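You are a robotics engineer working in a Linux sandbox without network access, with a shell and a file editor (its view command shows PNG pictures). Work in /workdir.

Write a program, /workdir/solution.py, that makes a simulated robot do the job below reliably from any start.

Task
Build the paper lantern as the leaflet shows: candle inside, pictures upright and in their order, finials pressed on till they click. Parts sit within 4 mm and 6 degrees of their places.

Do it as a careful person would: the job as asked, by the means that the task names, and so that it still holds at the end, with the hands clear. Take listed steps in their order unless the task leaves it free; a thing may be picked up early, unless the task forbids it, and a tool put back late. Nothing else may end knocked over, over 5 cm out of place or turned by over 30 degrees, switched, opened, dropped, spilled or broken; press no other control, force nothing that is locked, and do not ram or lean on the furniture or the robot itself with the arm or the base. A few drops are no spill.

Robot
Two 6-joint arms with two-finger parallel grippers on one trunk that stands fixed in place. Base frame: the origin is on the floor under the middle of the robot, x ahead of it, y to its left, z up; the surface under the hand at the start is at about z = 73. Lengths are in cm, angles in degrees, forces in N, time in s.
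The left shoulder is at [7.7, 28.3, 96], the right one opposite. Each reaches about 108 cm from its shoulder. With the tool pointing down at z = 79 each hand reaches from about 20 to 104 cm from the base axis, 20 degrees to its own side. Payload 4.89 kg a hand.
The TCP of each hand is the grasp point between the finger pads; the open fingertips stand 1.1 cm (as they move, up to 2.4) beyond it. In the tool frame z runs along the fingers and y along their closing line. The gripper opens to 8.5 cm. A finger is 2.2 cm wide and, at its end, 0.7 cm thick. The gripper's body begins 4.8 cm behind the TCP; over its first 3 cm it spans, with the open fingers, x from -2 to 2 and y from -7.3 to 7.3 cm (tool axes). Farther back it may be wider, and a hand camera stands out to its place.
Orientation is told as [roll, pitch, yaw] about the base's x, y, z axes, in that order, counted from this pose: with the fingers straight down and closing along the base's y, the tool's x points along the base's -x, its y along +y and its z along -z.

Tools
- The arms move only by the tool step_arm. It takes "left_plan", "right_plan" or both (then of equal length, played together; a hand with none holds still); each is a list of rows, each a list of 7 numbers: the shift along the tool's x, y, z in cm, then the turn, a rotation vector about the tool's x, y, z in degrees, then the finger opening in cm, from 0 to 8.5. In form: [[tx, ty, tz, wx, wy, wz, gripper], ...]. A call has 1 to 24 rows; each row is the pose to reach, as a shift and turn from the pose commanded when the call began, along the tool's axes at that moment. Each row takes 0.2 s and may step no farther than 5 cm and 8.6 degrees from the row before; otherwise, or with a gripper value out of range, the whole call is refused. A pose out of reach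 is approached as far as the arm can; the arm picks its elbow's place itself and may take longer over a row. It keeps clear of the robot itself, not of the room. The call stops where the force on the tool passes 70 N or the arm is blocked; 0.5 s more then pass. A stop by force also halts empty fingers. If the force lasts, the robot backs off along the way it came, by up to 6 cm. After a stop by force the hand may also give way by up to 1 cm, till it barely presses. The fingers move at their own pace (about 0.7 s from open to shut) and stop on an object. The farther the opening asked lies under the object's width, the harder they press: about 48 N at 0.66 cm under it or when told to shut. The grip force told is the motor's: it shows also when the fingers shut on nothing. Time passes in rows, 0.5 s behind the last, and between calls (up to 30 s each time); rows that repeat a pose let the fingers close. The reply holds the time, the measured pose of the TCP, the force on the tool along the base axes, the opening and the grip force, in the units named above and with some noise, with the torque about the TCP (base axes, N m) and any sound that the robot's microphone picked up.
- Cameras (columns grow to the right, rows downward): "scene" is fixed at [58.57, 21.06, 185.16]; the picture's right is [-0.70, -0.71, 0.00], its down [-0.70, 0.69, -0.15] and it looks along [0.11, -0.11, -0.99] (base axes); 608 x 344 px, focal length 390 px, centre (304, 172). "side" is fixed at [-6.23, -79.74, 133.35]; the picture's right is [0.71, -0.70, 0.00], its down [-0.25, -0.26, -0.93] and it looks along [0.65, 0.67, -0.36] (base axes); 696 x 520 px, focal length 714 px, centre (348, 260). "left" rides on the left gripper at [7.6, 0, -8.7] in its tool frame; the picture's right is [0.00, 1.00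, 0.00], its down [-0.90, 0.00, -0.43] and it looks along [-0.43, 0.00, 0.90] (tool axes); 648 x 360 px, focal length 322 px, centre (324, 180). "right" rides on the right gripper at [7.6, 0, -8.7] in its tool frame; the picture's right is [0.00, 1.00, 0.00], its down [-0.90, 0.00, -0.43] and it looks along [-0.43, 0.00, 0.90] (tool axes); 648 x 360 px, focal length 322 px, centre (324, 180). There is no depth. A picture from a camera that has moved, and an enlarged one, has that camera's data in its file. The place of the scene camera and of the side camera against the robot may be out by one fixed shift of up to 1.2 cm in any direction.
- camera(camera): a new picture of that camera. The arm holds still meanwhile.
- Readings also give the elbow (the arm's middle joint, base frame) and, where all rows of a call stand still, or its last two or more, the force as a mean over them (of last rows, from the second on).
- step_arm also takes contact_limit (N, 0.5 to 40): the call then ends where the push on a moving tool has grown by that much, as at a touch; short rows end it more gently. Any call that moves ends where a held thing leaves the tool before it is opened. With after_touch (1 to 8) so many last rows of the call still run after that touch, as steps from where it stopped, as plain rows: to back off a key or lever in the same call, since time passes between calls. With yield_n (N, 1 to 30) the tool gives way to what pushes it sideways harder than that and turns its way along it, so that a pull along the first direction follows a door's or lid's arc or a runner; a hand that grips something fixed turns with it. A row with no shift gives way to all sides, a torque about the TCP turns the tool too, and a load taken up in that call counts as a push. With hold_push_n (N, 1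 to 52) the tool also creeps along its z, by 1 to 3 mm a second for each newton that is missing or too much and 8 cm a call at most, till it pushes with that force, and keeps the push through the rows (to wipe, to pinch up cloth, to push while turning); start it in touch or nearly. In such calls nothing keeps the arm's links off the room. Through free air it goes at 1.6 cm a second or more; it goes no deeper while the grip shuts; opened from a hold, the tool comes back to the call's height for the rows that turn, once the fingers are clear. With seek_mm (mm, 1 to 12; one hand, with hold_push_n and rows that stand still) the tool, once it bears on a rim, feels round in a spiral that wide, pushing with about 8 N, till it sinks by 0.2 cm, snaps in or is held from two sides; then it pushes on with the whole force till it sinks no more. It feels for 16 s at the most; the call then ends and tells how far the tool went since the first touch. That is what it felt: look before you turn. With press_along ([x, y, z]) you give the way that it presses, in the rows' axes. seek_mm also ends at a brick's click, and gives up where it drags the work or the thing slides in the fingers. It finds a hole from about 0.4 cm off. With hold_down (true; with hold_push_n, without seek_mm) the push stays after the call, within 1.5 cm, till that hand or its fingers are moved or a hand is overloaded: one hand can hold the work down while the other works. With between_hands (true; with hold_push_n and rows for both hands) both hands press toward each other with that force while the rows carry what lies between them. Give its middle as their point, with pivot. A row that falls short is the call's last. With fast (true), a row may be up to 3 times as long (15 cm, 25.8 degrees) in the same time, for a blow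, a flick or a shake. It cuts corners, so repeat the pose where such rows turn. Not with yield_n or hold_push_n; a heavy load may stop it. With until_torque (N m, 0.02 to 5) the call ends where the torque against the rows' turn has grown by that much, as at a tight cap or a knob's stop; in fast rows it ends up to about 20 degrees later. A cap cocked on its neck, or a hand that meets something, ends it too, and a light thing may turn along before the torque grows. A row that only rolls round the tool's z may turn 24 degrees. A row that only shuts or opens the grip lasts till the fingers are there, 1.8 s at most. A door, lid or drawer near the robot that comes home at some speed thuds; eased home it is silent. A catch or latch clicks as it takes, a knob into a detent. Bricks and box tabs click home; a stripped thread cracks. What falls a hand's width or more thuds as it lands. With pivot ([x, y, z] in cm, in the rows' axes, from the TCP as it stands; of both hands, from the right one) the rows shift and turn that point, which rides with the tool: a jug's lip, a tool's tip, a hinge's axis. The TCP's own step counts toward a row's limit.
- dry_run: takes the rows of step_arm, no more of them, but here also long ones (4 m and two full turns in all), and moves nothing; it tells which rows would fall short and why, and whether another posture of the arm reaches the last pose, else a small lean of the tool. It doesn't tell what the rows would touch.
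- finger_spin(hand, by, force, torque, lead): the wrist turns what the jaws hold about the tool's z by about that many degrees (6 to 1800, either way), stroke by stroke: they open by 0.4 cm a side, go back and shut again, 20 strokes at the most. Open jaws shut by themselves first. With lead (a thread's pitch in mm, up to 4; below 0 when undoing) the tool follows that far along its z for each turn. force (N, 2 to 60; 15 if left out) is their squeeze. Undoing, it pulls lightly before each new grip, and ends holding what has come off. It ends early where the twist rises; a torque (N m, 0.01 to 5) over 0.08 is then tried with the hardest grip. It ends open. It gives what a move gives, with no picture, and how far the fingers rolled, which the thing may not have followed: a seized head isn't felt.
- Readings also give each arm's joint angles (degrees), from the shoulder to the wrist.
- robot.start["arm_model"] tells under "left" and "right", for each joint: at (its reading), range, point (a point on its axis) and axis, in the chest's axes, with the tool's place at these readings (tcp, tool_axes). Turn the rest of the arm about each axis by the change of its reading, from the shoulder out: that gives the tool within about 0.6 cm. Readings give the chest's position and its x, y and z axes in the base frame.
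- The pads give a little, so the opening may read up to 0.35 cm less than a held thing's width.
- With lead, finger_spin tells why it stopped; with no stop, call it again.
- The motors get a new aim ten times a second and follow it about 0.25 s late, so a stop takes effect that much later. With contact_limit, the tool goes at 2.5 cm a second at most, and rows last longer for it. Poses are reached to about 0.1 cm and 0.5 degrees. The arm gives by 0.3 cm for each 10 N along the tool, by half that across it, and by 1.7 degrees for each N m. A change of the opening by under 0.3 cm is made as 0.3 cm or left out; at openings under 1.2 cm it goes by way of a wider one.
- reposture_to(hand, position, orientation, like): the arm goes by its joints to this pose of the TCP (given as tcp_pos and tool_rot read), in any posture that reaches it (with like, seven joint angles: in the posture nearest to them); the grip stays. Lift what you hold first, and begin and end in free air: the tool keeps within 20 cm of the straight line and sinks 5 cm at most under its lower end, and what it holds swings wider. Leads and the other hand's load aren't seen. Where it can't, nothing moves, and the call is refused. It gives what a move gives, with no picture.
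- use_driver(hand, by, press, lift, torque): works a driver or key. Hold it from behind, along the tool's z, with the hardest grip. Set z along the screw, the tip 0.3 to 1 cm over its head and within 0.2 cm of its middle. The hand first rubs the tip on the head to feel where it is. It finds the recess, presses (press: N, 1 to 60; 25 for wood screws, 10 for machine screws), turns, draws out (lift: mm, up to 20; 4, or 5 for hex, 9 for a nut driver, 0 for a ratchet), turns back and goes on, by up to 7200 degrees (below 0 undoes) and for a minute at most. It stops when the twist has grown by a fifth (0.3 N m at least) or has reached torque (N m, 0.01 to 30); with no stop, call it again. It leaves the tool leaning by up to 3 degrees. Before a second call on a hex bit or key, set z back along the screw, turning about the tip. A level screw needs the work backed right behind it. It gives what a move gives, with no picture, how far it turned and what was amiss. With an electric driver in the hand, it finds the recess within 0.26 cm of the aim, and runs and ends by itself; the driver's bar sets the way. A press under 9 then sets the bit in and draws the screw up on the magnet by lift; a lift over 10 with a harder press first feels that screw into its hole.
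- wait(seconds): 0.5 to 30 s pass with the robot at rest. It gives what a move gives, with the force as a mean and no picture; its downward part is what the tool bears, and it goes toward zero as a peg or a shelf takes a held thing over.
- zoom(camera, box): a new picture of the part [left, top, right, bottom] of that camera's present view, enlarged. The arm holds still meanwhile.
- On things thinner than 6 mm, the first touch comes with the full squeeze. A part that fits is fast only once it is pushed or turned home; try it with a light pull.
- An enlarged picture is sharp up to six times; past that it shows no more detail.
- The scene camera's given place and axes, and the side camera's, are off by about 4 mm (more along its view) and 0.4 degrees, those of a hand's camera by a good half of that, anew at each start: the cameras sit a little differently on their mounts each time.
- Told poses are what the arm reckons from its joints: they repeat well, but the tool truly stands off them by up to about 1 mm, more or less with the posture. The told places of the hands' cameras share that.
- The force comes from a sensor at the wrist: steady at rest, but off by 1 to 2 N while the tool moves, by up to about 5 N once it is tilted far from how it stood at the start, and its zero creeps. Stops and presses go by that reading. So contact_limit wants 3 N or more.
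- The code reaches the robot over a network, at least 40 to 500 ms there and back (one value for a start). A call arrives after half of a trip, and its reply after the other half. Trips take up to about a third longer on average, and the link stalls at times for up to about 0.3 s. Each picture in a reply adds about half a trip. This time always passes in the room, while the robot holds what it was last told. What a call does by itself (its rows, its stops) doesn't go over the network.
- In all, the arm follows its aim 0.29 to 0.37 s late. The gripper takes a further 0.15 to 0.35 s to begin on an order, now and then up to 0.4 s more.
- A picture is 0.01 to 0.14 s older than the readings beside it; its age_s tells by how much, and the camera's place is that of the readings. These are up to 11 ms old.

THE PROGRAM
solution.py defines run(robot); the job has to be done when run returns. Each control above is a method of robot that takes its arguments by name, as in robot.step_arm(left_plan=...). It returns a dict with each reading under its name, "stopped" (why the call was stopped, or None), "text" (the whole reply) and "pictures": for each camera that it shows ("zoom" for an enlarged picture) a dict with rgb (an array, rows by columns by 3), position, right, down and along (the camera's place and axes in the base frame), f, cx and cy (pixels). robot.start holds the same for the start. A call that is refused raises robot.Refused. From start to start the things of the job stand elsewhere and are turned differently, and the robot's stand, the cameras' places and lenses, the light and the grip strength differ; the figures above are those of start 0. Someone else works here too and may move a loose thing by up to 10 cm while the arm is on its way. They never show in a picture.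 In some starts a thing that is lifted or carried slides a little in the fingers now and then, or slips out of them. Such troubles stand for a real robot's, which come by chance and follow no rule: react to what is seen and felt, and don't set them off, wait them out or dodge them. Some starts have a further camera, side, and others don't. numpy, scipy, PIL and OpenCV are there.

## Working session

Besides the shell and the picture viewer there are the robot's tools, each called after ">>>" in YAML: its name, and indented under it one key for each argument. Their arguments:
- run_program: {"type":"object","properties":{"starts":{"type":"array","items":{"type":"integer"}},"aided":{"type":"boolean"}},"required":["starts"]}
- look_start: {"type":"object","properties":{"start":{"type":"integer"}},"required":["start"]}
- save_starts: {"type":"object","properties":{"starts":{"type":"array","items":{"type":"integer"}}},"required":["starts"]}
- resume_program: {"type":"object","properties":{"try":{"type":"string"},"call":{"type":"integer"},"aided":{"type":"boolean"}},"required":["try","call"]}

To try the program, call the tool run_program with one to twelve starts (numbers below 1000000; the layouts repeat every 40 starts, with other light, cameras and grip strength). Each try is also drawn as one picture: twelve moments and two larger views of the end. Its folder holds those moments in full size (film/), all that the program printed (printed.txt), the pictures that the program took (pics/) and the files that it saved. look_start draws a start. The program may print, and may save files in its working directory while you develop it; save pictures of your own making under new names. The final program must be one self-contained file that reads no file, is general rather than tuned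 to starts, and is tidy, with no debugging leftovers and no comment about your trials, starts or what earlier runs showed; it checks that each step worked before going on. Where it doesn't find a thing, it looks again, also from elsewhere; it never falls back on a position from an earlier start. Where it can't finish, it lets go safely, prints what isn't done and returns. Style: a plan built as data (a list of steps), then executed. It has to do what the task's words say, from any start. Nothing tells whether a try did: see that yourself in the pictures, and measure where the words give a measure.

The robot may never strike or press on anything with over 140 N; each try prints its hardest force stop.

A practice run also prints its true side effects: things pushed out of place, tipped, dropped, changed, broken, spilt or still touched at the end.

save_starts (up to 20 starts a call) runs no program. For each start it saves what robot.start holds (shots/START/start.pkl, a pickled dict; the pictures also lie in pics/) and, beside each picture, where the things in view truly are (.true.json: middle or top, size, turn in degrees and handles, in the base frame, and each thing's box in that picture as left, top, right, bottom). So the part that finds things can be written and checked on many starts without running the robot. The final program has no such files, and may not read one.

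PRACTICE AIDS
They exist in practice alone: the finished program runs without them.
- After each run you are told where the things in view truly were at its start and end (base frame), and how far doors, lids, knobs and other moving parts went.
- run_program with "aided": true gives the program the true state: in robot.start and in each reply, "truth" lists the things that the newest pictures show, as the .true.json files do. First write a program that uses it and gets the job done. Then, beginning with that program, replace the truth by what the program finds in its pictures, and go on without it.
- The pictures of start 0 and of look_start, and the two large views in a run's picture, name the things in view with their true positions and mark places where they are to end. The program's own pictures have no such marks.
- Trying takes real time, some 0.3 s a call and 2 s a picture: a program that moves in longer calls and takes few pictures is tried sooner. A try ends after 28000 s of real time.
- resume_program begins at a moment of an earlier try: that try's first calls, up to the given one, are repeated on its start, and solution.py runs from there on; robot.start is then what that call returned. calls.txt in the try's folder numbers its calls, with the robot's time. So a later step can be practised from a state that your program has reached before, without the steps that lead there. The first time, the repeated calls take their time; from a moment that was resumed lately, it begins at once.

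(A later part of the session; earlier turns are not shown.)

```bash
cd /workdir; cat src/d_arms.py
```

```text
# ---------------------------------------------------------------- moving an arm

class Trouble(Exception):
    """Something has not worked."""


class Lost(Trouble):
    """A part is not where it should be: it has been moved, or has left the fingers."""


WIDE_OPEN, ROW_SHIFT, ROW_TURN, CALL_ROWS = 8.5, 4.5, 8.0, 21


class Arm:
    """One arm: what it last told, the pose it was last sent to, what it holds, and its simple moves."""

    def __init__(self, robot, side):
        self.robot, self.side, self.mount, self.jaws = robot, side, np.eye(4), WIDE_OPEN
        self.held = self.hold = self.grip = self.source = None
        self.width, self.snapped = 0.0, False
        self.read(robot.start)
        self.aim = self.T

    def read(self, reply):
        axes = Rotation.from_euler("xyz", reply[self.side + "_tool_rot"], degrees=True).as_matrix()
        self.T = pose(reply[self.side + "_tcp_pos"], axes) @ FINGERS_DOWN
        self.joints = np.delete(reply[self.side + "_joint angles"], 2)
        self.opening = float(np.clip(reply[self.side + "_opening"], 0, WIDE_OPEN))
        self.push = reply[self.side + "_wrist_force"][2]
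        for sound in re.findall(r"\w+", " ".join(re.findall(r"heard:(.*)", reply.get("text", "")))):
            self.snapped = {"snap": True, "click": True, "pop": False}.get(sound, self.snapped)

    def take(self, part, hold):
        """Books the part as held; the pads have centred it between them."""
        self.held, self.hold, self.grip, self.width = part, hold, inverse(self.T) @ part.T, self.opening
        self.grip[1, 3] -= apply(self.grip, hold.T[:3, 3])[1]
        self.source, self.snapped = part.T, False

    def carry_along(self):
        if self.held:
            self.held.T = self.T @ self.grip
            if self.opening < 0.5 * self.width:
                part, self.held = self.held, None
                raise Lost(f"the {part.name} has left the fingers")

    def balls(self, T=None):
        """The arm and its hand as balls, as they stand or with the tool at T."""
        joints = self.joints if T is None else joints_for(self.side, T)
        hand = moved_balls(self.T if T is None else T, hand_balls(round(self.opening, 1)))
        return hand if joints is None else np.vstack([hand, forward(self.side, joints)[1]])

    def play(self, poses, jaws=None, **options):
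        """Goes through the poses; gives why the arm stopped before the last of them, or None."""
        self.jaws = self.jaws if jaws is None else jaws
        for k in range(0, len(poses), CALL_ROWS):
            path = [self.aim] + poses[k:k + CALL_ROWS]
            rows = [[*map(float, difference(self.aim, T)), float(self.jaws)] for T in path[1:]]
            reply = self.robot.step_arm(**{self.side + "_plan": rows}, **options)
            self.read(reply)
            if reply["stopped"]:
                path = sorted((T for A, B in zip(path, path[1:]) for T in between(A, B, 0.04)),
                              key=lambda T: -np.linalg.norm(T[:3, 3] - self.T[:3, 3]))
            shift, angle = apart(path[-1], self.T)
            pushed = "hold_push_n" in options
            self.aim = self.T if pushed or shift > 0.5 or angle > 2 else rigid(path[-1])
            self.carry_along()
            if reply["stopped"] or (shift > 1.5 and not pushed):
                return reply["stopped"] or "fell short"
        return None

    def line(self, T, jaws=None, step=ROW_SHIFT, settle=1, **options):
        return self.play(between(self.aim, T, step) + [T] * settle, jaws, **options)

    def rise(self, height, **options):
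        return self.line(raised(self.aim, height), **options)

    def set_jaws(self, jaws):
        self.play([self.aim] * 2, jaws)

    def follow(self, route, jaws=None):
        """Moves by straight lines in the joints through each posture of the route."""
        poses = [self.aim]
        for a, b in zip(route, route[1:]):
            fine = [forward(self.side, q)[0] for q in np.linspace(a, b, 2 + int(2 * np.abs(b - a).max()))]
            for before, T in zip(fine, fine[1:]):
                shift, angle = apart(poses[-1], T)
                if shift > ROW_SHIFT or angle > ROW_TURN:
                    poses.append(before)
            poses.append(fine[-1])
        stopped = self.play(poses[1:] + poses[-1:], jaws)
        self.aim = self.aim @ nudge(0.2 * difference(self.aim, self.T))
        return stopped


def between(A, B, step=ROW_SHIFT):
    """Poses on the straight way from A to B, without A."""
    six = difference(A, B)
    count = max(1, math.ceil(max(np.linalg.norm(six[:3]) / step, np.linalg.norm(six[3:]) / min(ROW_TURN, 6 * step))))
    return [A @ nudge(six * k / count) for k in range(1, count + 1)]


# ---------------------------------------------------------------- the room to move in

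TRAVEL_MARGIN, ARM_MARGIN = 1.6, 3.5
JOINT_LEVERS = np.array([1.6, 1.6, 1.2, 0.8, 0.7, 0.3])
SAG = {POST: 3.5}
PARKED = {"left": hand_pose((50, 48, 113), 0), "right": hand_pose((50, -48, 113), 0)}


@functools.lru_cache(64)
def padded_hand(opening):
    """The hand's balls, grown by the room that each needs: least at the fingertips."""
    balls = hand_balls(opening).copy()
    balls[:, 3] += np.clip(0.06 * (fingertip(opening) - balls[:, 2]), 0.03, 0.7)
    return balls


class Room:
    """Tells how much room an arm has among some things, and beside the other arm."""

    def __init__(self, side, things, other_arm, load=None):
        self.side, self.solids, self.other_arm, self.load = side, Solids(things), other_arm, load

    def around(self, joints, opening):
        T, links = forward(self.side, joints)
        balls = [moved_balls(T, padded_hand(round(opening, 1))), links + [0, 0, 0, 1.5]]
        balls = np.vstack(balls if self.load is None else balls + [moved_balls(T, self.load)])
        return min(self.solids.gap(balls), ball_gap(balls, self.other_arm) - ARM_MARGIN + TRAVEL_MARGIN)

    def at(self, T, opening):
        joints = joints_for(self.side, T)
        return -9.0 if joints is None else self.around(joints, opening)

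    def passable(self, a, b, opening):
        """Whether the straight way in the joints keeps its margin, or as much of it as its ends have."""
        length = np.abs(b - a) @ JOINT_LEVERS
        first, last = (self.around(q, opening) - 0.15 for q in (a, b))
        done = 0.5
        while done < length:
            gap = self.around(a + (b - a) * done / length, opening)
            if gap < min(TRAVEL_MARGIN, first + 0.1 * done, last + 0.1 * (length - done)):
                return False
            done += max(1.0, gap)
        return True

    def stopovers(self, joints, opening):
        """The posture itself, and clear ones above, behind and beside it."""
        T = forward(self.side, joints)[0]
        back = unit((apply(MIRROR[self.side], SHOULDER) - T[:3, 3]) * (X + Y))
        shifts = [up * Z + flat for up in (5, 10, 16, 24, 0)
                  for flat in (0 * back, 10 * back, 24 * back, 14 * cross(Z, back), -14 * cross(Z, back))]
        found = [joints_for(self.side, pose(shift) @ T) for shift in shifts if shift.any()]
        return [joints] + [q for q in found if q is not None and self.around(q, opening) > TRAVEL_MARGIN]

    def route(self, start, goal, opening):
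        """The shortest clear way by up to two stopovers, as a list of postures, or None."""
        if self.passable(start, goal, opening):
            return [start, goal]
        firsts = [q for q in self.stopovers(start, opening) if self.passable(start, q, opening)]
        lasts = [q for q in self.stopovers(goal, opening) if self.passable(q, goal, opening)]
        routes = [[start, a, b, goal] for a in firsts for b in lasts]
        routes.sort(key=lambda route: np.linalg.norm(np.diff(route, axis=0) * [3, 3, 2, 1, 1, 0.5], axis=1).sum())
        for route in routes[:200]:
            if self.passable(route[1], route[2], opening):
                return [q for k, q in enumerate(route) if k == 0 or q is not route[k - 1]]
        return None

    def detour(self, start, goal, opening):
        """A clear way found by growing ways from both ends at random till they meet, or None."""
        random, trees = np.random.default_rng(0), ([[start]], [[goal]])
        for k in range(1500):
            mine, theirs = trees[k % 2], trees[1 - k % 2]
            way = mine[random.integers(len(mine))]
            q = way[-1] + random.uniform() * (random.normal(size=6) * [9, 12, 16, 20, 14, 25] + 0.3 * (theirs[0][0] - way[-1]))
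            q = np.clip(q, JOINT_RANGE[:, 0] + 3, JOINT_RANGE[:, 1] - 3)
            if self.around(q, opening) > 0.6 * TRAVEL_MARGIN and self.passable(way[-1], q, opening):
                mine.append(way + [q])
                other = min(theirs, key=lambda other: np.abs(other[-1] - q) @ JOINT_LEVERS)
                if self.passable(q, other[-1], opening):
                    return self.shortened((mine[-1] + other[::-1])[::-1 if k % 2 else 1], opening)
        return None

    def shortened(self, route, opening):
        for k in range(len(route) - 1, 1, -1):
            if self.passable(route[0], route[k], opening):
                return route[:1] + self.shortened(route[k:], opening)
        return route[:1] + self.shortened(route[1:], opening) if len(route) > 2 else route


def fixed(name, *solids):
    return Thing(name, Shape(solids), np.eye(4))


class Bench:
    """Both arms and all that is known to stand on the table."""

    def __init__(self, robot):
        self.robot = robot
        self.left, self.right = self.arms = Arm(robot, "left"), Arm(robot, "right")
        self.bounds = [fixed("unseen things", block((56, 200), (-150, 150), (0, 96)), block((95, 200), (-150, 150), (0, 101)))]
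        self.things, self.built = [], []
        self.front = self.back = None

    def named(self, name):
        return [thing for thing in self.things if thing.name == name]

    def besides(self, things):
        return [thing for thing in self.things if thing not in things]

    def other(self, arm):
        return self.right if arm is self.left else self.left

    def loose(self, name):
        return [thing for thing in self.named(name) if thing not in self.built]

    def room(self, arm, without=(), alone=False):
        """The room for this arm with its load; when alone, without it and with the other arm parked."""
        other, load = self.other(arm), None
        if arm.held and not alone:
            balls = arm.held.shape.balls
            load = moved_balls(arm.grip, np.vstack([balls, balls - [0, 0, SAG.get(arm.held.shape, 0), 0]]))
        return Room(arm.side, self.bounds + self.besides([arm.held, *without]),
                    other.balls(PARKED[other.side] if alone else None), load)

    def travel(self, arm, T, jaws=None):
        """Takes the hand to T by a clear way."""
        goal, other = joints_for(arm.side, T), self.other(arm)
        if goal is None:
            raise Trouble(f"the {arm.side} hand does not reach its goal")
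        for _ in range(3):
            if apart(arm.T, T)[0] < 0.4 and apart(arm.T, T)[1] < 1.5:
                return
            room, opening = self.room(arm), max(arm.opening, jaws or 0)
            in_the_way = ball_gap(arm.balls(T), other.balls()) < ARM_MARGIN
            route = None if in_the_way else room.route(arm.joints, goal, opening)
            if route is None and not other.held and T is not PARKED[arm.side] and apart(other.T, PARKED[other.side])[0] > 2:
                self.park(other)
                continue
            route = route or room.detour(arm.joints, goal, opening)
            if route is None:
                break
            arm.follow(route, jaws)
        if apart(arm.T, T)[0] > 1.0:
            raise Trouble(f"the {arm.side} hand has no clear way")

    def park(self, arm):
        self.travel(arm, PARKED[arm.side])

    def picture(self, arm, points=None, margin=0.0):
        """A picture from this hand; given points, enlarged to them and a margin around them."""
        balls = np.vstack([each.balls() for each in self.arms])
        if points is None:
            return Picture(arm, self.robot.camera(camera=arm.side)["pictures"][arm.side], arm.T[:3, 3], balls)
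        seen = apply(inverse(arm.T @ CAMERA @ arm.mount), np.reshape(points, (-1, 3)))
        depth = np.maximum(seen[:, 2:], 2.0)
        uv, pad = VIEW_SIZE / 2 + VIEW_FOCAL * seen[:, :2] / depth, VIEW_FOCAL * margin / depth
        low, high = np.clip((uv - pad).min(0), 0, VIEW_SIZE), np.clip((uv + pad).max(0), 0, VIEW_SIZE)
        half = VIEW_SIZE / 2 * np.clip(((high - low) / VIEW_SIZE).max(), 1 / 6, 1)
        middle = np.clip((low + high) / 2, half, VIEW_SIZE - half)
        reply = self.robot.zoom(camera=arm.side, box=[*map(float, middle - half), *map(float, middle + half)])
        return Picture(arm, reply["pictures"]["zoom"], arm.T[:3, 3], balls)

    def sees(self, arm, points):
        """Whether the points are in this hand's picture where it stands, and not behind the robot."""
        camera = arm.T @ CAMERA
        seen = apply(inverse(camera), points)
        inside = np.all(VIEW_FOCAL * np.abs(seen[:, :2]) < (VIEW_SIZE / 2 - 8) * seen[:, 2:])
        return inside and balls_hide(np.vstack([each.balls() for each in self.arms]), points, camera[:3, 3]).mean() < 0.3

    def viewpoints(self, arm, points, elevations, distances, merit, keep_off=None):
        """Clear poses of the hand from which its camera sees the points, the best by merit(sight) first."""
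        points = np.reshape(points, (-1, 3))
        middle, room, solids, found = points.mean(0), self.room(arm), Solids(self.things), []
        other_arm = self.other(arm).balls()
        if keep_off is not None:
            room.other_arm = np.vstack([room.other_arm, keep_off])
        for heading, elevation, distance, camera_up in itertools.product(range(0, 360, 15), elevations, distances, (0, 1)):
            T = view_pose(middle, heading, elevation, distance, camera_up)
            joints = joints_for(arm.side, T)
            if joints is not None and room.around(joints, WIDE_OPEN) > TRAVEL_MARGIN + 1:
                eye = (T @ CAMERA)[:3, 3]
                fronts = points + 1.5 * unit(eye - points)
                hidden = np.mean(solids.hide(fronts, eye) | balls_hide(other_arm, fronts, eye))
                effort = np.abs(joints - arm.joints).sum() / 1500 + distance / 100 + strain(joints) / 5
                found.append((merit(unit(middle - eye)) - 2 * hidden - effort, T))
        return [T for _, T in sorted(found, key=lambda pair: -pair[0])]

    def look_at(self, arm, points, elevations=(50, 65, 80), distances=(28, 36, 46), merit=lambda sight: 0, keep_off=None):
        """Takes the hand to where its camera sees the points well; tells whether it got there."""
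        for T in self.viewpoints(arm, points, elevations, distances, merit, keep_off)[:6]:
            route = self.room(arm).route(arm.joints, joints_for(arm.side, T), WIDE_OPEN)
            if route is not None and arm.follow(route, WIDE_OPEN) is None:
                return True
        return False


def view_pose(point, heading, elevation, distance, camera_up):
    """The hand's pose that shows the point a little above the middle of the picture, clear of the fingers."""
    aim = math.degrees(math.asin(CAMERA_SINE)) - 10
    H = hand_pose((0, 0, 0), heading + 180, elevation - 90 - aim) if camera_up else \
        hand_pose((0, 0, 0), heading, 90 - elevation - aim)
    sight = direction(heading) * math.cos(math.radians(elevation)) - Z * math.sin(math.radians(elevation))
    return pose(point - distance * sight - (H @ CAMERA)[:3, 3]) @ H


def strain(joints):
    """Zero for an easy posture; it grows towards one as a joint comes near its end."""
    spare = np.minimum(joints - JOINT_RANGE[:, 0], JOINT_RANGE[:, 1] - joints)
    return float(np.sum(np.maximum(1 - spare / 18, 0) ** 2))
```

```bash
cd /workdir; cat src/e_survey.py src/f_holds.py
```

```text
# ---------------------------------------------------------------- finding the parts

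WORK_AREA = (56, 110, -62, 85)
PICTURES = {"plum": (0.7, -0.5, -0.1), "orchid": (-0.6, 0.6, 0.0), "chrysanthemum": (0.5, 0.4, -0.9),
            "bamboo": (-0.5, -0.1, 0.8)}
FLAT_SPREAD, FLAT_SEARCH = (1, 1, 0.2, 0, 0, 3), (0.7, 0.7, 0, 0, 0, 3)


def on_table(x=0.0, y=0.0, height=0.0, yaw=0.0):
    return upright((x, y, TABLE + height), yaw)


def resting(shape, tipped):
    """The pose in which the shape rests with its middle over the origin, after it is tipped so."""
    T = pose(-apply(tipped, shape.middle) * (X + Y)) @ tipped
    return raised(T, -min(apply(T, outline(solid))[:, 2].min() for solid in shape.solids))


UPRIGHT, ON_ITS_SIDE = np.eye(4), turn(Y, 90)
RESTS = {shape: [resting(shape, tipped) for tipped in ways] for shape, ways in (
    (HOLDER, [UPRIGHT]), (CANDLE, [UPRIGHT, ON_ITS_SIDE]), (LID, [UPRIGHT]), (FINIAL, [ON_ITS_SIDE, UPRIGHT]),
    (POST, [ON_ITS_SIDE]), (FRAME, [UPRIGHT]), (PANEL, [turn(X, 90)]), (STRIP, [turn(X, 90)]))}
LARGE = {
    "plinth": ([Thing("plinth", PLINTH, on_table())], np.arange(-45, 45, 3)),
    "stand": ([Thing("stand", STAND, on_table())] + [Thing("post", POST, on_table(0, y, 0.5)) for y in (-9, -3, 3, 9)],
              np.arange(-16, 17, 2)),
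    "rack": ([Thing("rack", RACK, on_table())]
             + [Thing(name, shape, on_table(x, y, TRAY_FLOOR, 90)) for x in (0, 4, 8, 12)
                for name, shape, y in (("panel", PANEL, 0), ("strip", STRIP, -12.8))], np.arange(-24, 25, 2)),
    "frame": ([Thing("frame", FRAME, on_table(height=1.4))], np.arange(-45, 45, 3)),
}


def overview(bench, round_number):
    """Pictures of the whole table; each round takes them from other places."""
    x, sideways, height, lean = ((58, 0, 115, 12), (66, 10, 118, 0), (56, -9, 112, 20))[round_number]
    pictures = []
    for arm, places in ((bench.right, (-6, -30)), (bench.left, (16, 38, 60))):
        bench.park(bench.other(arm))
        for y in places:
            bench.travel(arm, hand_pose((x, y + sideways, height), 0, lean), WIDE_OPEN)
            pictures.append(bench.picture(arm))
    return pictures


def find_large(bench, pictures, name, area):
    """Finds a large thing, with what stands in it, in the overview; takes more pictures if need be."""
    things, yaws = LARGE[name]
    for round_number in range(3):
        if len(pictures) <= 5 * round_number:
            pictures += overview(bench, round_number)
        bodies = [(merit, Body(placed(things, place), place @ on_table(), FLAT_SPREAD, FLAT_SEARCH))
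                  for place, merit in likely_places(pictures, things, bench.things, area, yaws, 0.35, 2) if merit > 0.12]
        for _, body in bodies:
            fit(pictures, [body], bench.things)
        for _, body in sorted(bodies, key=lambda pair: -pair[0] - pair[1].agreement):
            if body.agreement > 0.4:
                body.accept()
                bench.things += body.things
                return body.things[0]
    raise Trouble(f"the {name} was not found")


def tune_cameras(bench, plinth):
    """Looks at the plinth from all round with each hand, to learn how the cameras sit."""
    for _ in range(2):
        pictures = []
        for arm in (bench.left, bench.right):
            bench.park(bench.other(arm))
            out = unit((plinth.middle() - apply(MIRROR[arm.side], SHOULDER)) * (X + Y))
            for angle, elevation in ((0, 50), (75, 80), (150, 80), (-75, 80), (-40, 55)):
                sight = apply(turn(Z, angle), out)
                heading = math.degrees(math.atan2(sight[1], sight[0]))
                poses = [view_pose(plinth.middle(), heading, elevation + tip, distance, 0)
                         for tip in (0, 15, 30) for distance in (42, 48)]
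                clear = [T for T in poses if bench.room(arm).at(T, WIDE_OPEN) > TRAVEL_MARGIN]
                if clear:
                    bench.travel(arm, clear[0])
                    pictures.append(bench.picture(arm, plinth.corners(), 1.0))
        settle_on(pictures[-2:], bench, plinth)
        misses = calibrate(pictures, plinth, bench.besides([plinth]))
        if len(misses) >= 6 and max(misses) < 0.1:
            return
    raise Trouble("the views of the plinth do not agree")


def settle_on(pictures, bench, thing, reach=1.2):
    """Corrects the place of a thing that stands flat; tells whether the pictures show it there."""
    body = Body([thing], pose(thing.middle()), FLAT_SPREAD, (reach, reach, 0, 0, 0, 4))
    fit(pictures, [body], bench.besides([thing]))
    if body.agreement > 0.5:
        body.accept()
    return body.agreement > 0.5


def find_bin(bench, pictures):
    """Marks the largest pink thing, a bin with its contents, as something to keep clear of."""
    xs, ys = np.arange(50, 115, 0.5), np.arange(-70, 110, 0.5)
    grid = np.stack(np.meshgrid(xs, ys, [TABLE + 1], indexing="ij"), -1)[:, :, 0]
    votes = np.zeros((2, len(xs), len(ys)))
    for picture in pictures:
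        uv = np.clip(picture.pixels(grid), -9, 9999).astype(np.float32)
        free = cv2.remap(picture.free(bench.things), uv[..., 0], uv[..., 1], cv2.INTER_NEAREST) > 0
        red, green, blue = np.moveaxis(cv2.GaussianBlur(picture.colours(grid), (0, 0), 1) + 4, -1, 0)
        tint = red * blue / green ** 2
        plain = tint[free & (grid[..., 0] > 72) & (grid[..., 0] < 92)]
        if len(plain):
            votes += [free & (tint > 1.35 * np.median(plain)), free]
    pink = cv2.morphologyEx((votes[0] > 0.6 * votes[1]).astype(np.uint8), cv2.MORPH_OPEN, np.ones((3, 3)))
    count, labels, stats, _ = cv2.connectedComponentsWithStats(pink)
    if count > 1 and stats[1:, cv2.CC_STAT_AREA].max() > 400:
        points = grid[labels == 1 + stats[1:, cv2.CC_STAT_AREA].argmax()]
        (x, y), (far_x, far_y) = points[:, :2].min(0) - 0.5, points[:, :2].max(0) + 0.5
        bench.things.append(fixed("bin", block((x, far_x), (y, far_y + 10), (TABLE, TABLE + 8.8)),
                                  block((x + 3, far_x - 3), (y + 2, far_y + 10), (TABLE, TABLE + 12))))


def table_edge(pictures, y, nearest):
    """The x of the table's front edge about y; nearest is the x of the nearest thing that stands on it."""
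    xs, ys = np.arange(nearest + 1, nearest - 10, -0.2), np.arange(y - 15, y + 15, 0.5)
    grid = np.stack(np.meshgrid(xs, ys, [TABLE], indexing="ij"), -1)[:, :, 0]
    slopes = [np.ma.masked_where(~picture.covers(grid), np.linalg.norm(
        gaussian_filter1d(np.log(picture.colours(grid) + 20), 1.0, axis=0, order=1), axis=2)) for picture in pictures]
    steps = np.ma.median(np.ma.hstack(slopes), axis=1).filled(0)
    return xs[np.argmax(steps > 0.7 * steps.max())] if steps.max() > 0.06 else nearest - 1


def name_panels(bench):
    """Tells the four pictures apart by the colour of their paper."""
    panels, colours = bench.named("panel"), []
    tops = np.array([apply(panel.T, (x, 0, PANEL_HEIGHT - 1.5)) for panel in panels for x in (-4, 4)])
    bench.park(bench.left)
    bench.look_at(bench.right, tops, (50, 58), merit=lambda sight: 2 * abs(sight @ panels[0].T[:3, 1]))
    picture = bench.picture(bench.right, tops, 4.0)
    for panel in panels:
        face = 0.3 * np.sign((picture.eye() - panel.middle()) @ panel.T[:3, 1])
        points = apply(panel.T, list(itertools.product(np.linspace(-3.6, 3.6, 12), [face], np.linspace(6, 12.2, 14))))
        points = points[picture.covers(points) & ~Solids(bench.besides([panel])).hide(points, picture.eye(), 0.25)]
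        if len(points) < 10:
            raise Trouble("a panel's picture is hidden")
        colours.append(np.log(np.median(picture.colours(points[None])[0], axis=0) + 4))
    tints = np.array(colours) - np.mean(colours, axis=0)
    tints = unit(tints - tints.mean(1, keepdims=True))
    names = max(itertools.permutations(PICTURES), key=lambda names: np.sum(tints * [PICTURES[name] for name in names]))
    for panel, name in zip(panels, names):
        panel.name = name + " panel"


def floor_under(bench, point):
    """The height of the table or tray under the point."""
    trays = Solids(bench.named("stand") + bench.named("rack"))
    return TABLE + TRAY_FLOOR * (trays.gap(np.array([[point[0], point[1], TABLE + 0.1, 0]])) < 0)


def set_down(bench, thing):
    """Puts the thing at the height at which it rests on the table or tray."""
    lowest = min(apply(thing.T, outline(solid))[:, 2].min() for solid in thing.shape.solids)
    thing.T = raised(thing.T, floor_under(bench, thing.middle()) - lowest)


def headings(shape, rest):
    """The turns about the vertical that make a difference to the look of a resting part."""
    if lies(rest):
        return np.arange(0, 360, 30 if shape is FINIAL else 12 if shape in (CANDLE, HOLDER, LID) else 4)
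    return np.arange(-45, 45, 3) if shape is FRAME else np.zeros(1)


def best_turned(picture, part, others, angles, spread, search):
    """Fits the part from each of these turns about the vertical; gives the best confirmed body."""
    frame = pose(part.middle())
    bodies = [Body(placed([part], frame @ turn(Z, angle) @ inverse(frame)), frame, spread, search) for angle in angles]
    for body in bodies:
        fit([picture], [body], others)
    return max(bodies, key=lambda body: (body.agreement - 0.75) * min(body.in_view, 130) / 130)


def confirm(bench, arm, guess, yaws):
    """Checks a guess of a loose part on an enlarged picture; gives the pose found, or None."""
    set_down(bench, guess)
    if not (bench.sees(arm, guess.corners()) or bench.look_at(arm, guess.corners())):
        return None
    twist = 0 if len(yaws) == 1 else min(yaws[1] - yaws[0], 20)
    angles = range(0, 360, 30 if guess.shape is FINIAL else 180) if twist else (0,)
    best = best_turned(bench.picture(arm, guess.corners(), 2.0), guess, bench.things, angles,
                       (1, 1, 0.1, 0, 0, twist), (0.9, 0.9, 0, 0, 0, twist))
    return rigid(best.placed()[0].T) if best.agreement > 0.68 and (best.agreement - 0.6) * best.in_view > 11 else None


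def pick_out(bench, arm, pictures, wanted, area, rest_count):
    """Books those of the wanted parts that the newest pictures show in the area, and strikes them off."""
    for shape in dict.fromkeys(part.shape for part in wanted):
        for rest in RESTS[shape][:rest_count]:
            alike, yaws = [part for part in wanted if part.shape is shape], headings(shape, rest)
            model = [Thing("sought", shape, on_table(height=TRAY_FLOOR / 2) @ rest)]
            for place, merit in likely_places(pictures[-2:], model, bench.things, area, yaws, 0.2, len(alike) + 3) if alike else ():
                guess = placed(model, place)[0]
                room = Solids(bench.things).gap(np.array([[*guess.middle()[:2], TABLE + 1.6, 0]]))
                T = confirm(bench, arm, guess, yaws) if alike and merit > 0.12 and room > 0.5 else None
                if T is not None:
                    alike[-1].T = T
                    bench.things.append(alike[-1])
                    wanted.remove(alike.pop())


SEARCH_VIEWS = ((0, 0, 0, 75, 44), (-12, 0, 0, 72, 38), (0, 12, -30, 70, 40), (0, -14, 30, 70, 40), (6, 0, 0, 52, 40),
                (-10, -20, 0, 70, 40), (-10, 20, 0, 70, 40), (0, -32, 0, 70, 46), (0, 30, 0, 70, 46))


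def find_loose(bench, wanted, centre, reach):
    """Finds loose parts within reach (along x and y) of the centre, looking from other places while some are missing."""
    wanted, pictures = list(wanted), []
    for count, (ahead, aside, heading, elevation, distance) in enumerate(SEARCH_VIEWS):
        middle = np.array([max(centre[0] + ahead, bench.front + 4), centre[1] + aside, TABLE])
        for arm in sorted(bench.arms, key=lambda arm: -MIRROR[arm.side][1, 1] * middle[1]):
            poses = [view_pose(middle, heading, elevation - tip, distance + more, 0) for tip in (0, 12) for more in (0, 8)]
            poses = [T for T in poses if bench.room(arm, alone=True).at(T, WIDE_OPEN) > TRAVEL_MARGIN]
            if poses:
                bench.park(bench.other(arm))
                bench.travel(arm, poses[0], WIDE_OPEN)
                pictures.append(bench.picture(arm))
                more = 3 * count
                area = (max(centre[0] - reach[0] - more, bench.front - 1), min(centre[0] + reach[0] + more, bench.back + 4),
                        centre[1] - reach[1] - 2 * more, centre[1] + reach[1] + 2 * more)
                pick_out(bench, arm, pictures, wanted, area, 9 if count or len(wanted) == 1 else 1)
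                break
        if not wanted:
            return
    raise Trouble("not found: " + ", ".join(part.name for part in wanted))


def find_again(bench, part, last_rest):
    """Finds a part that has been moved or dropped; till then the hands keep above where it may be."""
    x, y, _ = part.middle()
    tall = min(part.shape.corners[:, 2].max(), 9)
    part.T = last_rest
    bench.bounds.append(fixed("unknown place", block((x - 14, x + 14), (y - 14, y + 14), (0, TABLE + tall))))
    try:
        if np.linalg.norm(part.middle()[:2] - (x, y)) < 5:
            for arm in sorted(bench.arms, key=lambda arm: -MIRROR[arm.side][1, 1] * y):
                if bench.look_at(arm, part.corners()):
                    if look_again(bench, arm, part, 1.5, 0.72, either_way=True):
                        return
                    break
        bench.things.remove(part)
        find_loose(bench, [part], (x, y), (13, 13))
    finally:
        bench.bounds.pop()


def find_lantern(bench, arm):
    """Finds what is built so far after it has been moved; tells whether it did."""
    plinth, pictures = bench.built[0], []
    x, y, _ = plinth.T[:3, 3]
    for elevations in ((55, 65), (40, 48), (72, 80)):
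        if bench.look_at(arm, plinth.corners(), elevations, (46, 54)):
            pictures.append(bench.picture(arm))
            around = bench.besides(bench.built)
            model = placed(lantern_body(bench, 0).things, pose((-x, -y, 0)))
            for place, _ in likely_places(pictures, model, around, (x - 12, x + 12, y - 12, y + 12), np.arange(-45, 45, 3), 0.3, 2):
                motion = place @ pose((-x, -y, 0))
                body = Body(placed(model, place), motion @ plinth.T, FLAT_SPREAD, FLAT_SEARCH)
                fit([bench.picture(arm, np.vstack([thing.corners() for thing in body.things]), 1.5)], [body], around)
                if body.agreement > 0.6:
                    for thing in bench.built:
                        thing.T = rigid(body.motion() @ motion @ thing.T)
                    return True
    return False


def survey(bench):
    """Finds all parts and what stands round them."""
    pictures = []
    plinth = find_large(bench, pictures, "plinth", (60, 105, -35, 45))
    tune_cameras(bench, plinth)
    y = plinth.T[1, 3]
    stand = find_large(bench, pictures, "stand", (75, 112, y + 10, y + 60))
    rack = find_large(bench, pictures, "rack", (56, 90, y - 55, y - 8))
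    x, y, _ = rack.middle()
    find_large(bench, pictures, "frame", (x - 12, x + 24, y - 22, y + 16))
    find_bin(bench, pictures)
    bench.front = table_edge(pictures, plinth.T[1, 3], min(stand.corners()[:, 0].min(), rack.corners()[:, 0].min()))
    bench.back = stand.T[0, 3] + 5
    leaflet = block((bench.back + 1, 200), (-150, 150), (0, 101))
    bench.bounds = [fixed("table", block((bench.front - 1, 200), (-150, 150), (0, TABLE + 9)), leaflet)]
    small = [("lid", LID), ("holder", HOLDER), ("candle", CANDLE)] + 4 * [("finial", FINIAL)]
    find_loose(bench, [Thing(name, shape, None) for name, shape in small],
               ((bench.front + bench.back) / 2 - 0.5, stand.T[1, 3] - 4), ((bench.back - bench.front) / 2 - 1, 28))
    bench.bounds = [fixed("table", block((bench.front - 1, 200), (-150, 150), (0, TABLE)), leaflet)]
    name_panels(bench)


# ---------------------------------------------------------------- choosing a grip

PAD_HALF, STAND_OFF = 1.1, 6.5


class Hold:
    """A way to grip a part: the tool's pose in the part's frame, set by where the fingertips end."""

    def __init__(self, tips, width, opening, cost=0.0):
        self.T, self.width, self.opening, self.cost = tips @ pose(-fingertip(width) * Z), width, opening, cost

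    def backed_off(self, T, distance=STAND_OFF):
        """Where the open hand stands before it takes this hold at T, or after it lets go."""
        upward = abs(T[2, 2]) > 0.8 and self.width < 1
        return raised(T, distance) if upward else T @ pose(-distance * Z)


def tips_at(point, yaw, lean, beyond):
    return hand_pose(point, yaw, lean) @ pose(beyond * Z)


def sine(degrees):
    return abs(math.sin(math.radians(degrees)))


def round_holds(height, lowest, width, opening, leans):
    """Holds from all round at this height, with the fingers no lower than lowest."""
    return [Hold(tips_at(height * Z, yaw, lean, (height - lowest - PAD_HALF * sine(lean)) / sine(90 - lean)),
                 width, opening, abs(lean - 12) / 60) for yaw in range(0, 360, 20) for lean in leans]


def pane_holds(height, depths):
    return [Hold(tips_at((x, 0, height - 0.3), yaw, lean, depth), 0.5, 2.2, abs(lean) / 50 + abs(x) / 6 + (depths[0] - depth) / 2)
            for x in (0, -1.2, 1.2, -2.4, 2.4) for yaw in (0, 180) for lean in (0, -12, 12, -24, 24, -34, 34) for depth in depths]


def finial_holds():
    """Slanting holds that stay clear of the table under a lying finial, and of the frame under a standing one."""
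    return [Hold(hand_pose(direction(yaw) * np.sign(lean) * (FINIAL_RADIUS - 0.15 - PAD_HALF * sine(90 - lean))
                           + (0.3 + PAD_HALF * sine(lean)) * Z, yaw, lean), 1.8, opening, cost + (4 - opening) / 2)
            for yaw in (0, 180) for opening in (4.0, 2.9)
            for lean, cost in ((-72, 0), (-60, 0.1), (-48, 0.6), (72, 0.4), (60, 0.4), (48, 0.8))]


HOLDS = {
    HOLDER: round_holds(1.7, 0.95, 5.0, 7.0, (0, 12, 24)),
    CANDLE: round_holds(4.8, 3.0, 3.8, 6.0, (0, 15, 30, 42, 55)),
    LID: round_holds(2.7, 1.4, 1.8, 4.0, (0, 15, 30)),
    POST: [Hold(tips_at(height * Z, yaw, lean, 1.7), 1.8, 3.6, abs(height - 11.5) / 8 + abs(lean - 45) / 60)
           for yaw in (0, 90, 180, 270) for height in (11.5, 14, 16.5) for lean in (45, 55, 68)]
    + [Hold(tips_at(height * Z, yaw, lean, (0.75 - PAD_HALF * sine(90 - lean)) / sine(lean)), 1.8, 4.2, 3 + abs(height - 11) / 4)
       for yaw in (0, 90, 180, 270) for height in (11, 14) for lean in (55, 70, -55, -70)],
    PANEL: pane_holds(PANEL_HEIGHT, (2.5, 1.5)),
    STRIP: pane_holds(STRIP_HEIGHT, (1.25, 0.9)),
    FRAME: [Hold(turn(Z, side) @ tips_at((0, 5.42, 0.5), yaw, lean, (0.42 - PAD_HALF * sine(lean)) / sine(90 - lean)),
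                 4.15, 6.0, abs(lean) / 20) for side in (0, 90, 180, 270) for yaw in (0, 180) for lean in (0, -12, 12)],
    FINIAL: finial_holds(),
}
LAYING_HOLDS = {
    FINIAL: [Hold(pose((0, 0, 1.1)) @ turn(Y, -90) @ tips_at((0, 0, 0), yaw, lean, depth) @ pose(aside * X),
                  FINIAL_LENGTH if yaw % 180 else 1.8, 4.0, 2 * sine(2 * yaw) + sine(yaw) + abs(lean) / 30 + abs(aside) - depth)
             for yaw in range(0, 360, 15) if not 0 < sine(yaw) < 0.3
             for lean, depth, aside in ((0, 0.7, 0), (0, 0.3, 0), (-15, 0.45, 0), (15, 0.45, 0), (0, 0.5, -0.7), (0, 0.5, 0.7))],
}


def lift_for(bench, part, *without):
    """How far the part has to rise till it is free of what it stands in."""
    solids = Solids(bench.besides([part, *without]))
    balls = moved_balls(part.T, part.shape.balls)
    return SAG.get(part.shape, 0) + next((height for height in range(4, 24) if solids.gap(balls + [0, 0, height, 0]) > 1), 4)


def visit_cost(room, hold, T, lift):
    """What it costs to stand at T with this hold, rise by lift and come or go open; None if there is no room."""
    joints = joints_for(room.side, T)
    if joints is None or any(room.around(joints, opening) < 0 for opening in np.linspace(hold.opening, hold.width, 3)):
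        return None
    way = [(hold.backed_off(T, distance), hold.opening) for distance in (STAND_OFF, 4, 2, 1)]
    way += [(raised(T, height), hold.width) for height in np.linspace(lift, 1, math.ceil(lift / 2.5))]
    gaps = []
    for at, opening in way:
        gaps.append(room.at(at, opening))
        if gaps[-1] < 0:
            return None
    return (1.5 * max(1 - min(gaps), 0) + strain(joints) + strain(joints_for(room.side, raised(T, lift)))
            + abs(joints[5]) / 400)


Move = collections.namedtuple("Move", "cost arm hold turn")


def choose_move(bench, part, homes, rise, holds, arms):
    """The best arm, hold and one of the homes (poses by their turn) for bringing the part there, or None."""
    picks, moves, lift = [], [], lift_for(bench, part)
    for arm in arms:
        room = bench.room(arm, [part], alone=True)
        for hold in holds:
            cost = visit_cost(room, hold, part.T @ hold.T, lift)
            if cost is not None:
                picks.append((cost + hold.cost + 0.8 * (arm is not arms[0]), arm, hold, room))
    for cost, arm, hold, room in sorted(picks, key=lambda pick: pick[0]):
        if moves and cost > min(move.cost for move in moves) - 0.3:
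            break
        start = joints_for(arm.side, part.T @ hold.T)
        for key, home in homes.items():
            more = visit_cost(room, hold, home @ hold.T, rise)
            if more is not None:
                effort = np.abs(joints_for(arm.side, home @ hold.T) - start).sum() / 600
                moves.append(Move(cost + more + effort, arm, hold, key))
    return min(moves, key=lambda move: move.cost, default=None)
```

```bash
cd /workdir; cat src/g_joining.py
```

```text
# ---------------------------------------------------------------- picking up and setting down

def standing_body(part, reach):
    """How a part that stands or lies on the table may differ from where it is thought to be."""
    if part.shape is POST and tilt_of(part.T) < 10:
        return Body([part], part.T, (0.4, 0.4, 0.05, 1, 1, 2), (reach / 2, reach / 2, 0, 0, 0, 3))
    if part.shape in (PANEL, STRIP) and tilt_of(part.T) < 10:
        return Body([part], part.T, (0.5, 0.3, 0.05, 1.5, 0, 1.5), (reach, reach / 2, 0, 0, 0, 2))
    twist = 20 if part.shape is FINIAL and lies(part.T) else 4 if lies(part.T) or part.shape in (FRAME, PLINTH) else 0
    return Body([part], pose(part.middle()), (1, 1, 0.05, 0, 0, twist), (reach, reach, 0, 0, 0, twist))


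def look_again(bench, arm, part, reach=0.8, enough=0.5, either_way=False):
    """Corrects the part's place from where the hand stands; tells whether the part is there."""
    picture, others, body = bench.picture(arm, part.corners(), 1.5), bench.besides([part]), standing_body(part, reach)
    if either_way and lies(part.T):
        body = best_turned(picture, part, others, (0, 180), body.spread, body.search)
    else:
        fit([picture], [body], others)
    if body.agreement > enough:
        part.T = rigid(body.placed()[0].T)
    return body.agreement > enough


def reach_for(bench, arm, part, hold):
    """Brings the open hand round the part, with a look on the way and one on arrival."""
    planned = part.T
    for _ in range(3):
        T = part.T @ hold.T
        bench.travel(arm, hold.backed_off(T), min(WIDE_OPEN, hold.opening + 2.5))
        if not look_again(bench, arm, part, either_way=True) or apart(planned, part.T)[1] > 25:
            raise Lost(f"the {part.name} is not as it was")
        if apart(T, part.T @ hold.T)[0] < 0.6:
            break
    T = part.T @ hold.T
    arm.line(hold.backed_off(T), hold.opening, settle=2)
    arm.line(T, step=0.4, contact_limit=7)
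    if apart(arm.T, T)[0] > 0.35 or not look_again(bench, arm, part) or apart(T, part.T @ hold.T)[0] > 1.5:
        arm.line(hold.backed_off(T), step=1.5)
        raise Lost(f"the {part.name} is not between the fingers")
    if apart(T, part.T @ hold.T)[0] > 0.4:
        arm.line(part.T @ hold.T, step=0.3, contact_limit=5)


def grip(bench, arm, part, hold):
    bench.park(bench.other(arm))
    reach_for(bench, arm, part, hold)
    arm.set_jaws(0)
    if abs(arm.opening - hold.width + 0.1) > 0.4:
        let_go(arm, hold)
        raise Lost(f"the {part.name} was not gripped")
    arm.take(part, hold)


def pick_up(bench, arm, part, hold):
    lift = lift_for(bench, part)
    grip(bench, arm, part, hold)
    for _ in range(3):
        if arm.rise(arm.source[2, 3] + lift - part.T[2, 3], step=0.5, contact_limit=15) is None:
            return
    raise Trouble(f"the {part.name} is stuck")


def let_go(arm, hold):
    arm.held = None
    arm.set_jaws(hold.opening)
    arm.line(hold.backed_off(arm.aim), step=1.5, settle=0)


def bring(arm, T, **options):
    """Moves the held part to T."""
    return arm.line(T @ inverse(arm.grip), **options)


def put_down(bench, arm, T):
    """Carries the held part to a resting place and leaves it there; where it meets a rim, it feels round."""
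    part = arm.held
    bench.travel(arm, raised(T, lift_for(bench, Thing(part.name, part.shape, T), part)) @ inverse(arm.grip))
    for shift in [0 * X] + [size * direction(yaw_of(T) + angle) for size in (0.15, 0.3) for angle in (90, 270, 0, 180)]:
        bring(arm, raised(pose(shift) @ T, part.T[2, 3] - T[2, 3]), settle=0)
        bring(arm, raised(pose(shift) @ T, -0.3), step=0.25, settle=0, contact_limit=4)
        if part.T[2, 3] < T[2, 3] + 0.6:
            break
        arm.rise(0.6)
    let_go(arm, arm.hold)
    part.T = T


def put_back(bench, arm):
    """Lifts the held part clear, and returns it to where it was taken from."""
    arm.rise(lift_for(bench, arm.held), step=0.5, contact_limit=8)
    put_down(bench, arm, arm.source)


# ---------------------------------------------------------------- seats

ANY_TURN, QUARTER_TURNS, HALF_TURNS = range(0, 360, 15), (0, 90, 180, 270), (0, 180)


class Seat:
    """Where a part belongs on a base.

    The part meets its guides at the height entry above its home, and is free of all round it
    at the height clear.
    """

    def __init__(self, base, offset, turns, entry, clear=None):
        self.base, self.offset, self.turns, self.entry, self.clear = base, offset, turns, entry, clear or entry

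    def home(self, angle=0):
        return self.base.T @ self.offset @ turn(Z, angle)

    def homes(self):
        return {angle: self.home(angle) for angle in self.turns}

    def nearest_turn(self, part):
        relative = inverse(self.home()) @ part.T
        angle = math.degrees(math.atan2(relative[1, 0] - relative[0, 1], relative[0, 0] + relative[1, 1]))
        return angle if self.turns is ANY_TURN else round(angle / self.turns[1]) * self.turns[1]

    def above(self, part, height):
        """The pose of the part this high over its home."""
        return raised(self.home(self.nearest_turn(part)), height)

    def approach(self, part):
        """The height at which a carried part arrives."""
        return self.clear + 1.8 + SAG.get(part.shape, 0)


def level_lantern(bench):
    """Books the lantern as standing flat on the table."""
    plinth = bench.built[0]
    motion = on_table(*plinth.T[:2, 3], yaw=yaw_of(plinth.T)) @ inverse(plinth.T)
    for thing in bench.built:
        thing.T = rigid(motion @ thing.T)


def lantern_body(bench, reach):
    """The pieces of the lantern that have next to no play."""
    plinth = bench.built[0]
    firm = [thing for thing in bench.built if thing.shape in (PLINTH, POST, FRAME)]
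    return Body(firm, plinth.T, (0.5, 0.5, 0.08, 0, 0, 1.5), (reach, reach, 0.1, 0, 0, 3 * reach))


# ---------------------------------------------------------------- measuring a held part

def held_body(arm, wide, slide=0.0):
    """How the part in the fingers may differ from where it is thought to be: mostly along the pads."""
    frame = arm.T @ pose((fingertip(arm.width) - 1) * Z)
    search = (0.7, 0.15, 0.9, 1, 8, 1) if wide else (0.3, 0.05, 0.3, 0, 2, 0)
    if arm.held.shape in (FRAME, FINIAL):
        search = np.add(search, (0, 0, 0, 3, 0, 3))
    return Body(placed([arm.held], pose(-slide * Z)), frame, (0.5, 0.1, 0.5, 1.5, 5, 1.5), search)


def meeting_points(part, seat):
    """The part's foot, and the mouth of the seat that it is to enter."""
    corners = part.shape.corners
    foot = np.c_[corners[:, :2], np.minimum(corners[:, 2], 2.5)]
    return np.vstack([apply(part.T, foot), apply(seat.above(part, seat.entry), foot[:4])])


def watch(bench, arm, seat):
    """Takes the other hand to where it sees the held part and its seat from a new side."""
    part, observer = arm.held, bench.other(arm)
    around = [seat.above(part, seat.entry)[:3, 3] + 4 * direction(angle) for angle in range(0, 360, 60)]
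    points = np.vstack([meeting_points(part, seat), around])
    own, present = (unit(points.mean(0) - (each.T @ CAMERA)[:3, 3]) for each in (arm, observer))
    down = seat.above(part, 0) @ inverse(arm.grip)
    keep_off = np.vstack([arm.balls(down), arm.balls(arm.hold.backed_off(down))])
    watching = apart(observer.T, PARKED[observer.side])[0] > 2

    def merit(sight):
        crosswise = abs(cross(unit(own * (X + Y)), unit(sight * (X + Y)))[2])
        return 2 * min(crosswise, 0.8) - abs(sight[2]) / 2 - watching * (sight @ present > 0.93)

    elevations = (14, 22, 32) if part.shape is FRAME else (22, 34, 48)
    if not (bench.look_at(observer, points, elevations, (26, 34, 44), merit, keep_off) or watching
            or bench.look_at(observer, points, (10, 28, 40, 56), (22, 30, 52, 64), merit, keep_off)):
        raise Trouble(f"the {part.name} cannot be watched")


def measure(bench, arm, seat, wide):
    """Finds the held part and its seat in both hands' pictures; tells for each whether it was made out."""
    level_lantern(bench)
    part, observer = arm.held, bench.other(arm)
    points = meeting_points(part, seat)
    pictures = [bench.picture(each, points, 2.5 if wide else 1.3) for each in (arm, observer)]
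    if wide and part.shape in (POST, PANEL, CANDLE):
        pictures.append(bench.picture(observer, np.vstack([points, part.corners()]), 1.5))
    if seat.base is bench.built[0]:
        guide, riders = lantern_body(bench, 0.8 if wide else 0.3), bench.built
    else:
        guide, riders = standing_body(seat.base, 0.8 if wide else 0.3), []
    held, others = held_body(arm, wide), bench.besides([part] + guide.things)
    fit(pictures, [held, guide], others)
    for slide in (1.2, 2.4, 3.6) if wide else ():
        if held.agreement < 0.8:
            lower_down = held_body(arm, wide, slide)
            fit(pictures, [lower_down, guide], others)
            held = max(held, lower_down, key=lambda body: body.agreement)
    if held.agreement > 0.55:
        part.T = rigid(held.placed()[0].T)
        arm.grip = inverse(arm.T) @ part.T
    if guide.agreement > 0.55:
        guide.accept(riders)
    return held.agreement > (0.62 if wide else 0.78), guide.agreement > 0.55


def line_up(bench, arm, seat):
    """Measures and corrects till the part hangs straight over its seat."""
    part, wide, misses = arm.held, True, 0
    for _ in range(9):
        part_seen, seat_seen = measure(bench, arm, seat, wide)
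        target = seat.above(part, seat.clear + 0.5)
        shift, angle = apart(part.T, target)
        if part_seen and seat_seen:
            if shift < 0.3 and angle < 1.5:
                return
            over, arm.aim = raised(target, max(part.T[2, 3] - target[2, 3], 0)), arm.T
            if shift > 1 and part.T[2, 3] < target[2, 3]:
                arm.rise(target[2, 3] - part.T[2, 3], step=1)
            if apart(part.T, over)[0] > 0.6:
                bring(arm, over, step=0.5, settle=0, contact_limit=6)
            bring(arm, target, step=0.5, settle=0, contact_limit=6)
        elif wide:
            misses += 1
            if misses == 3:
                break
            if not seat_seen:
                find_lantern(bench, bench.other(arm))
            bench.travel(arm, seat.above(part, seat.approach(part)) @ inverse(arm.grip))
            watch(bench, arm, seat)
        wide = not (part_seen and seat_seen)
    raise Trouble(f"the {part.name} could not be lined up with its seat")


# ---------------------------------------------------------------- joining

def hover(arm, T):
    """Brings the held part's foot finely to T.  The arm stands a little off any aim, so it tries several."""
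    shape, random = arm.held.shape, np.random.default_rng(0)
    foot = shape.corners[:4] * (X + Y)
    allowed = np.array((0.07, 0.04) if shape in (PANEL, STRIP) else (0.05, 0.05))
    aim = T
    for attempt in range(10):
        sway = nudge((attempt > 1) * random.uniform(-1, 1, 6) * (0, 0, 0, 0.5, 0.5, 0))
        bring(arm, aim @ sway, step=0.4, settle=0)
        miss = (apply(inverse(T) @ arm.held.T, foot) - foot)[:, :2]
        if np.all(np.abs(miss) < allowed * (1 + 0.08 * attempt)):
            return
        aim = aim @ nudge(-0.7 * difference(T, arm.held.T) * (1, 1, 0, 0, 0, 1))


def lower(arm, seat, offset):
    """Feels the part down into its seat, entering with this offset; gives how far it has stayed above it."""
    part = arm.held
    home = seat.above(part, 0)
    mouth = raised(home, seat.entry) @ pose(offset)
    if part.T[2, 3] < mouth[2, 3] + 0.7 or not bring(arm, raised(mouth, 0.4), step=0.4, settle=0, contact_limit=4):
        hover(arm, raised(mouth, 0.4))
        hand = inverse(raised(mouth, part.T[2, 3] - mouth[2, 3])) @ arm.aim
        stages = [(raised(mouth, -min(0.6, seat.entry / 2)), 0.08, 8), (raised(home, 0.45), 0.4, 10),
                  (raised(home, -0.3), 0.08, 7)]
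        for T, step, limit in stages:
            if part.T[2, 3] - T[2, 3] > 0.25 and arm.line(T @ hand, step=step, settle=0, contact_limit=limit):
                break
    return part.T[2, 3] - home[2, 3]


ENTRY_OFFSETS = [(0, 0, 0), (0, 0, 0), (0, 0.08, 0), (0, -0.08, 0), (0, 0, 0), (0.1, 0, 0), (-0.1, 0, 0),
                 (0, 0, 0), (0, 0.16, 0), (0, -0.16, 0)]
SNAP_FORCE = 48


def push_down(arm, force, idle):
    """Presses straight down, then rises till the wrist reads its idle force again."""
    arm.play([arm.aim] * 8, hold_push_n=force, press_along=list(map(float, -arm.T[2, :3])))
    for _ in range(14):
        if arm.push < idle + 2:
            break
        arm.rise(0.06 + 0.02 * (arm.push - idle), settle=0)
    arm.aim = arm.T


def join(bench, part, seat, move):
    """Picks the part up and sets it into its seat."""
    arm, hold = move.arm, move.hold
    pick_up(bench, arm, part, hold)
    bench.travel(arm, raised(seat.home(move.turn), seat.approach(part)) @ inverse(arm.grip))
    for attempt, offset in enumerate(ENTRY_OFFSETS):
        if attempt != 1 and not any(offset):
            watch(bench, arm, seat)
        line_up(bench, arm, seat)
        idle, left = arm.push, lower(arm, seat, offset)
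        if left < (0.5 if part.shape is FINIAL else 0.3):
            break
        arm.rise(seat.clear + 0.5 - left, step=0.6)
    else:
        raise Trouble(f"the {part.name} does not go in")
    if part.shape is FINIAL and not arm.snapped:
        push_down(arm, SNAP_FORCE, idle)
    let_go(arm, hold)
    if not is_seated(bench, part, seat):
        raise Lost(f"the {part.name} has not stayed in its seat")


def is_seated(bench, part, seat):
    """Looks whether the part is at home in its seat, and books it if so."""
    for count, arm in enumerate(sorted(bench.arms, key=lambda arm: -np.linalg.norm(arm.T[:3, 3] - part.middle())) * 2):
        if count == 2:
            find_lantern(bench, arm)
        guess, camera = Thing(part.name, part.shape, seat.above(part, 0)), arm.T @ CAMERA
        if unit(guess.middle() - camera[:3, 3]) @ camera[:3, 2] < 0.85 and not bench.look_at(arm, guess.corners(), (35, 50, 65)):
            continue
        body = Body([guess], guess.T, (0.3, 0.3, 0.3, 1, 1, 1), (0.25, 0.25, 0.5, 0, 0, 0))
        fit([bench.picture(arm, guess.corners(), 1.5)], [body], bench.besides([part]))
        if body.agreement > 0.5 and np.linalg.norm(body.six[:3]) < 0.4:
            part.T = guess.T
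            bench.built.append(part)
            return True
        bench.park(arm)
    return False


def press_home(bench, part):
    """Presses on the part's top with shut fingers till it snaps; tells whether it did."""
    top = apply(part.T, part.shape.corners[4:].mean(0))
    for arm, yaw in itertools.product(bench.arms, (0, 45, -45, 90, -90)):
        T = hand_pose(top + (fingertip(0) + 0.6) * Z, yaw)
        if min(bench.room(arm, alone=True).at(raised(T, height), 0) for height in (0, 4)) > 0:
            bench.park(bench.other(arm))
            bench.travel(arm, raised(T, 4), 0)
            arm.snapped, idle = False, arm.push
            arm.line(raised(T, -1.2), step=0.2, settle=0, contact_limit=4)
            push_down(arm, 52, idle)
            arm.line(raised(T, 4), step=1.5)
            return arm.snapped
    return False


# ---------------------------------------------------------------- when a part is not as planned

def free_spots(bench, part, arm):
    """Places on the table or a tray with room round them for the part, the nearest to the arm first."""
    size = np.linalg.norm(part.shape.corners - part.shape.middle, axis=1).max() + 3.5
    disc = np.array([(x, y, 0.75, 0.3) for x, y in itertools.product(np.arange(-size, size, 0.8), repeat=2)
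                     if math.hypot(x, y) < size])
    around, (x, y, _) = Solids(bench.besides([part])), apply(MIRROR[arm.side], SHOULDER)
    spots = [on_table(*spot) for spot in itertools.product(np.arange(bench.front + size, bench.back - size, 3.0),
                                                           np.arange(-50, 70, 4.0))]
    spots.sort(key=lambda spot: math.hypot(spot[0, 3] - x, spot[1, 3] - y) + 0.5 * apart(spot, part.T)[0])
    return (spot for spot in spots if around.gap(moved_balls(spot, disc)) > 0)


def lay_elsewhere(bench, part, seat, arms):
    """Lays a part that cannot go straight to its seat so that it can be taken anew."""
    source = part.T
    for spot in itertools.islice(free_spots(bench, part, arms[0]), 0, 24, 3):
        stops = []
        for rest, yaw in itertools.product(RESTS[part.shape], range(0, 360, 30)):
            part.T = spot @ turn(Z, yaw) @ rest
            set_down(bench, part)
            onward = choose_move(bench, part, seat.homes(), seat.approach(part), HOLDS[part.shape], arms)
            if onward:
                stops.append((onward.cost, part.T))
        part.T, stops = source, [T for _, T in sorted(stops, key=lambda stop: stop[0])]
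        for some in (stops[:3], stops[3:]):
            move = choose_move(bench, part, dict(enumerate(some)), 4, HOLDS[part.shape] + LAYING_HOLDS.get(part.shape, []), arms)
            if move:
                pick_up(bench, move.arm, part, move.hold)
                return put_down(bench, move.arm, some[move.turn])
    raise Trouble(f"there is no way to bring the {part.name} to its seat")


def install(bench, name, seat, arms):
    """Brings a loose part of this name into the seat; gives the part and the arm that did it."""
    holds = list(HOLDS[bench.loose(name)[0].shape])
    for _ in range(9):
        moves = [(choose_move(bench, part, seat.homes(), seat.approach(part), holds, arms), part) for part in bench.loose(name)]
        move, part = min(moves, key=lambda pair: pair[0].cost if pair[0] else math.inf)
        rest = part.T
        try:
            if move is None:
                lay_elsewhere(bench, part, seat, arms)
                continue
            join(bench, part, seat, move)
        except Lost as lost:
            print(f"{lost}: looking for it")
            for arm in bench.arms:
                arm.set_jaws(max(arm.opening, 2.5))
            if np.linalg.norm((part.T - seat.home())[:2, 3]) > 2 or not is_seated(bench, part, seat):
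                find_again(bench, part, rest if part.T[2, 3] > rest[2, 3] + 0.3 else part.T)
                continue
        except Trouble as trouble:
            if move is None or len(holds) + 2 <= len(HOLDS[part.shape]):
                raise
            print(f"{trouble}: trying another hold")
            holds.remove(move.hold)
            if move.arm.held:
                put_back(bench, move.arm)
            continue
        return part, move.arm
    raise Trouble(f"the {name} keeps getting away")
```

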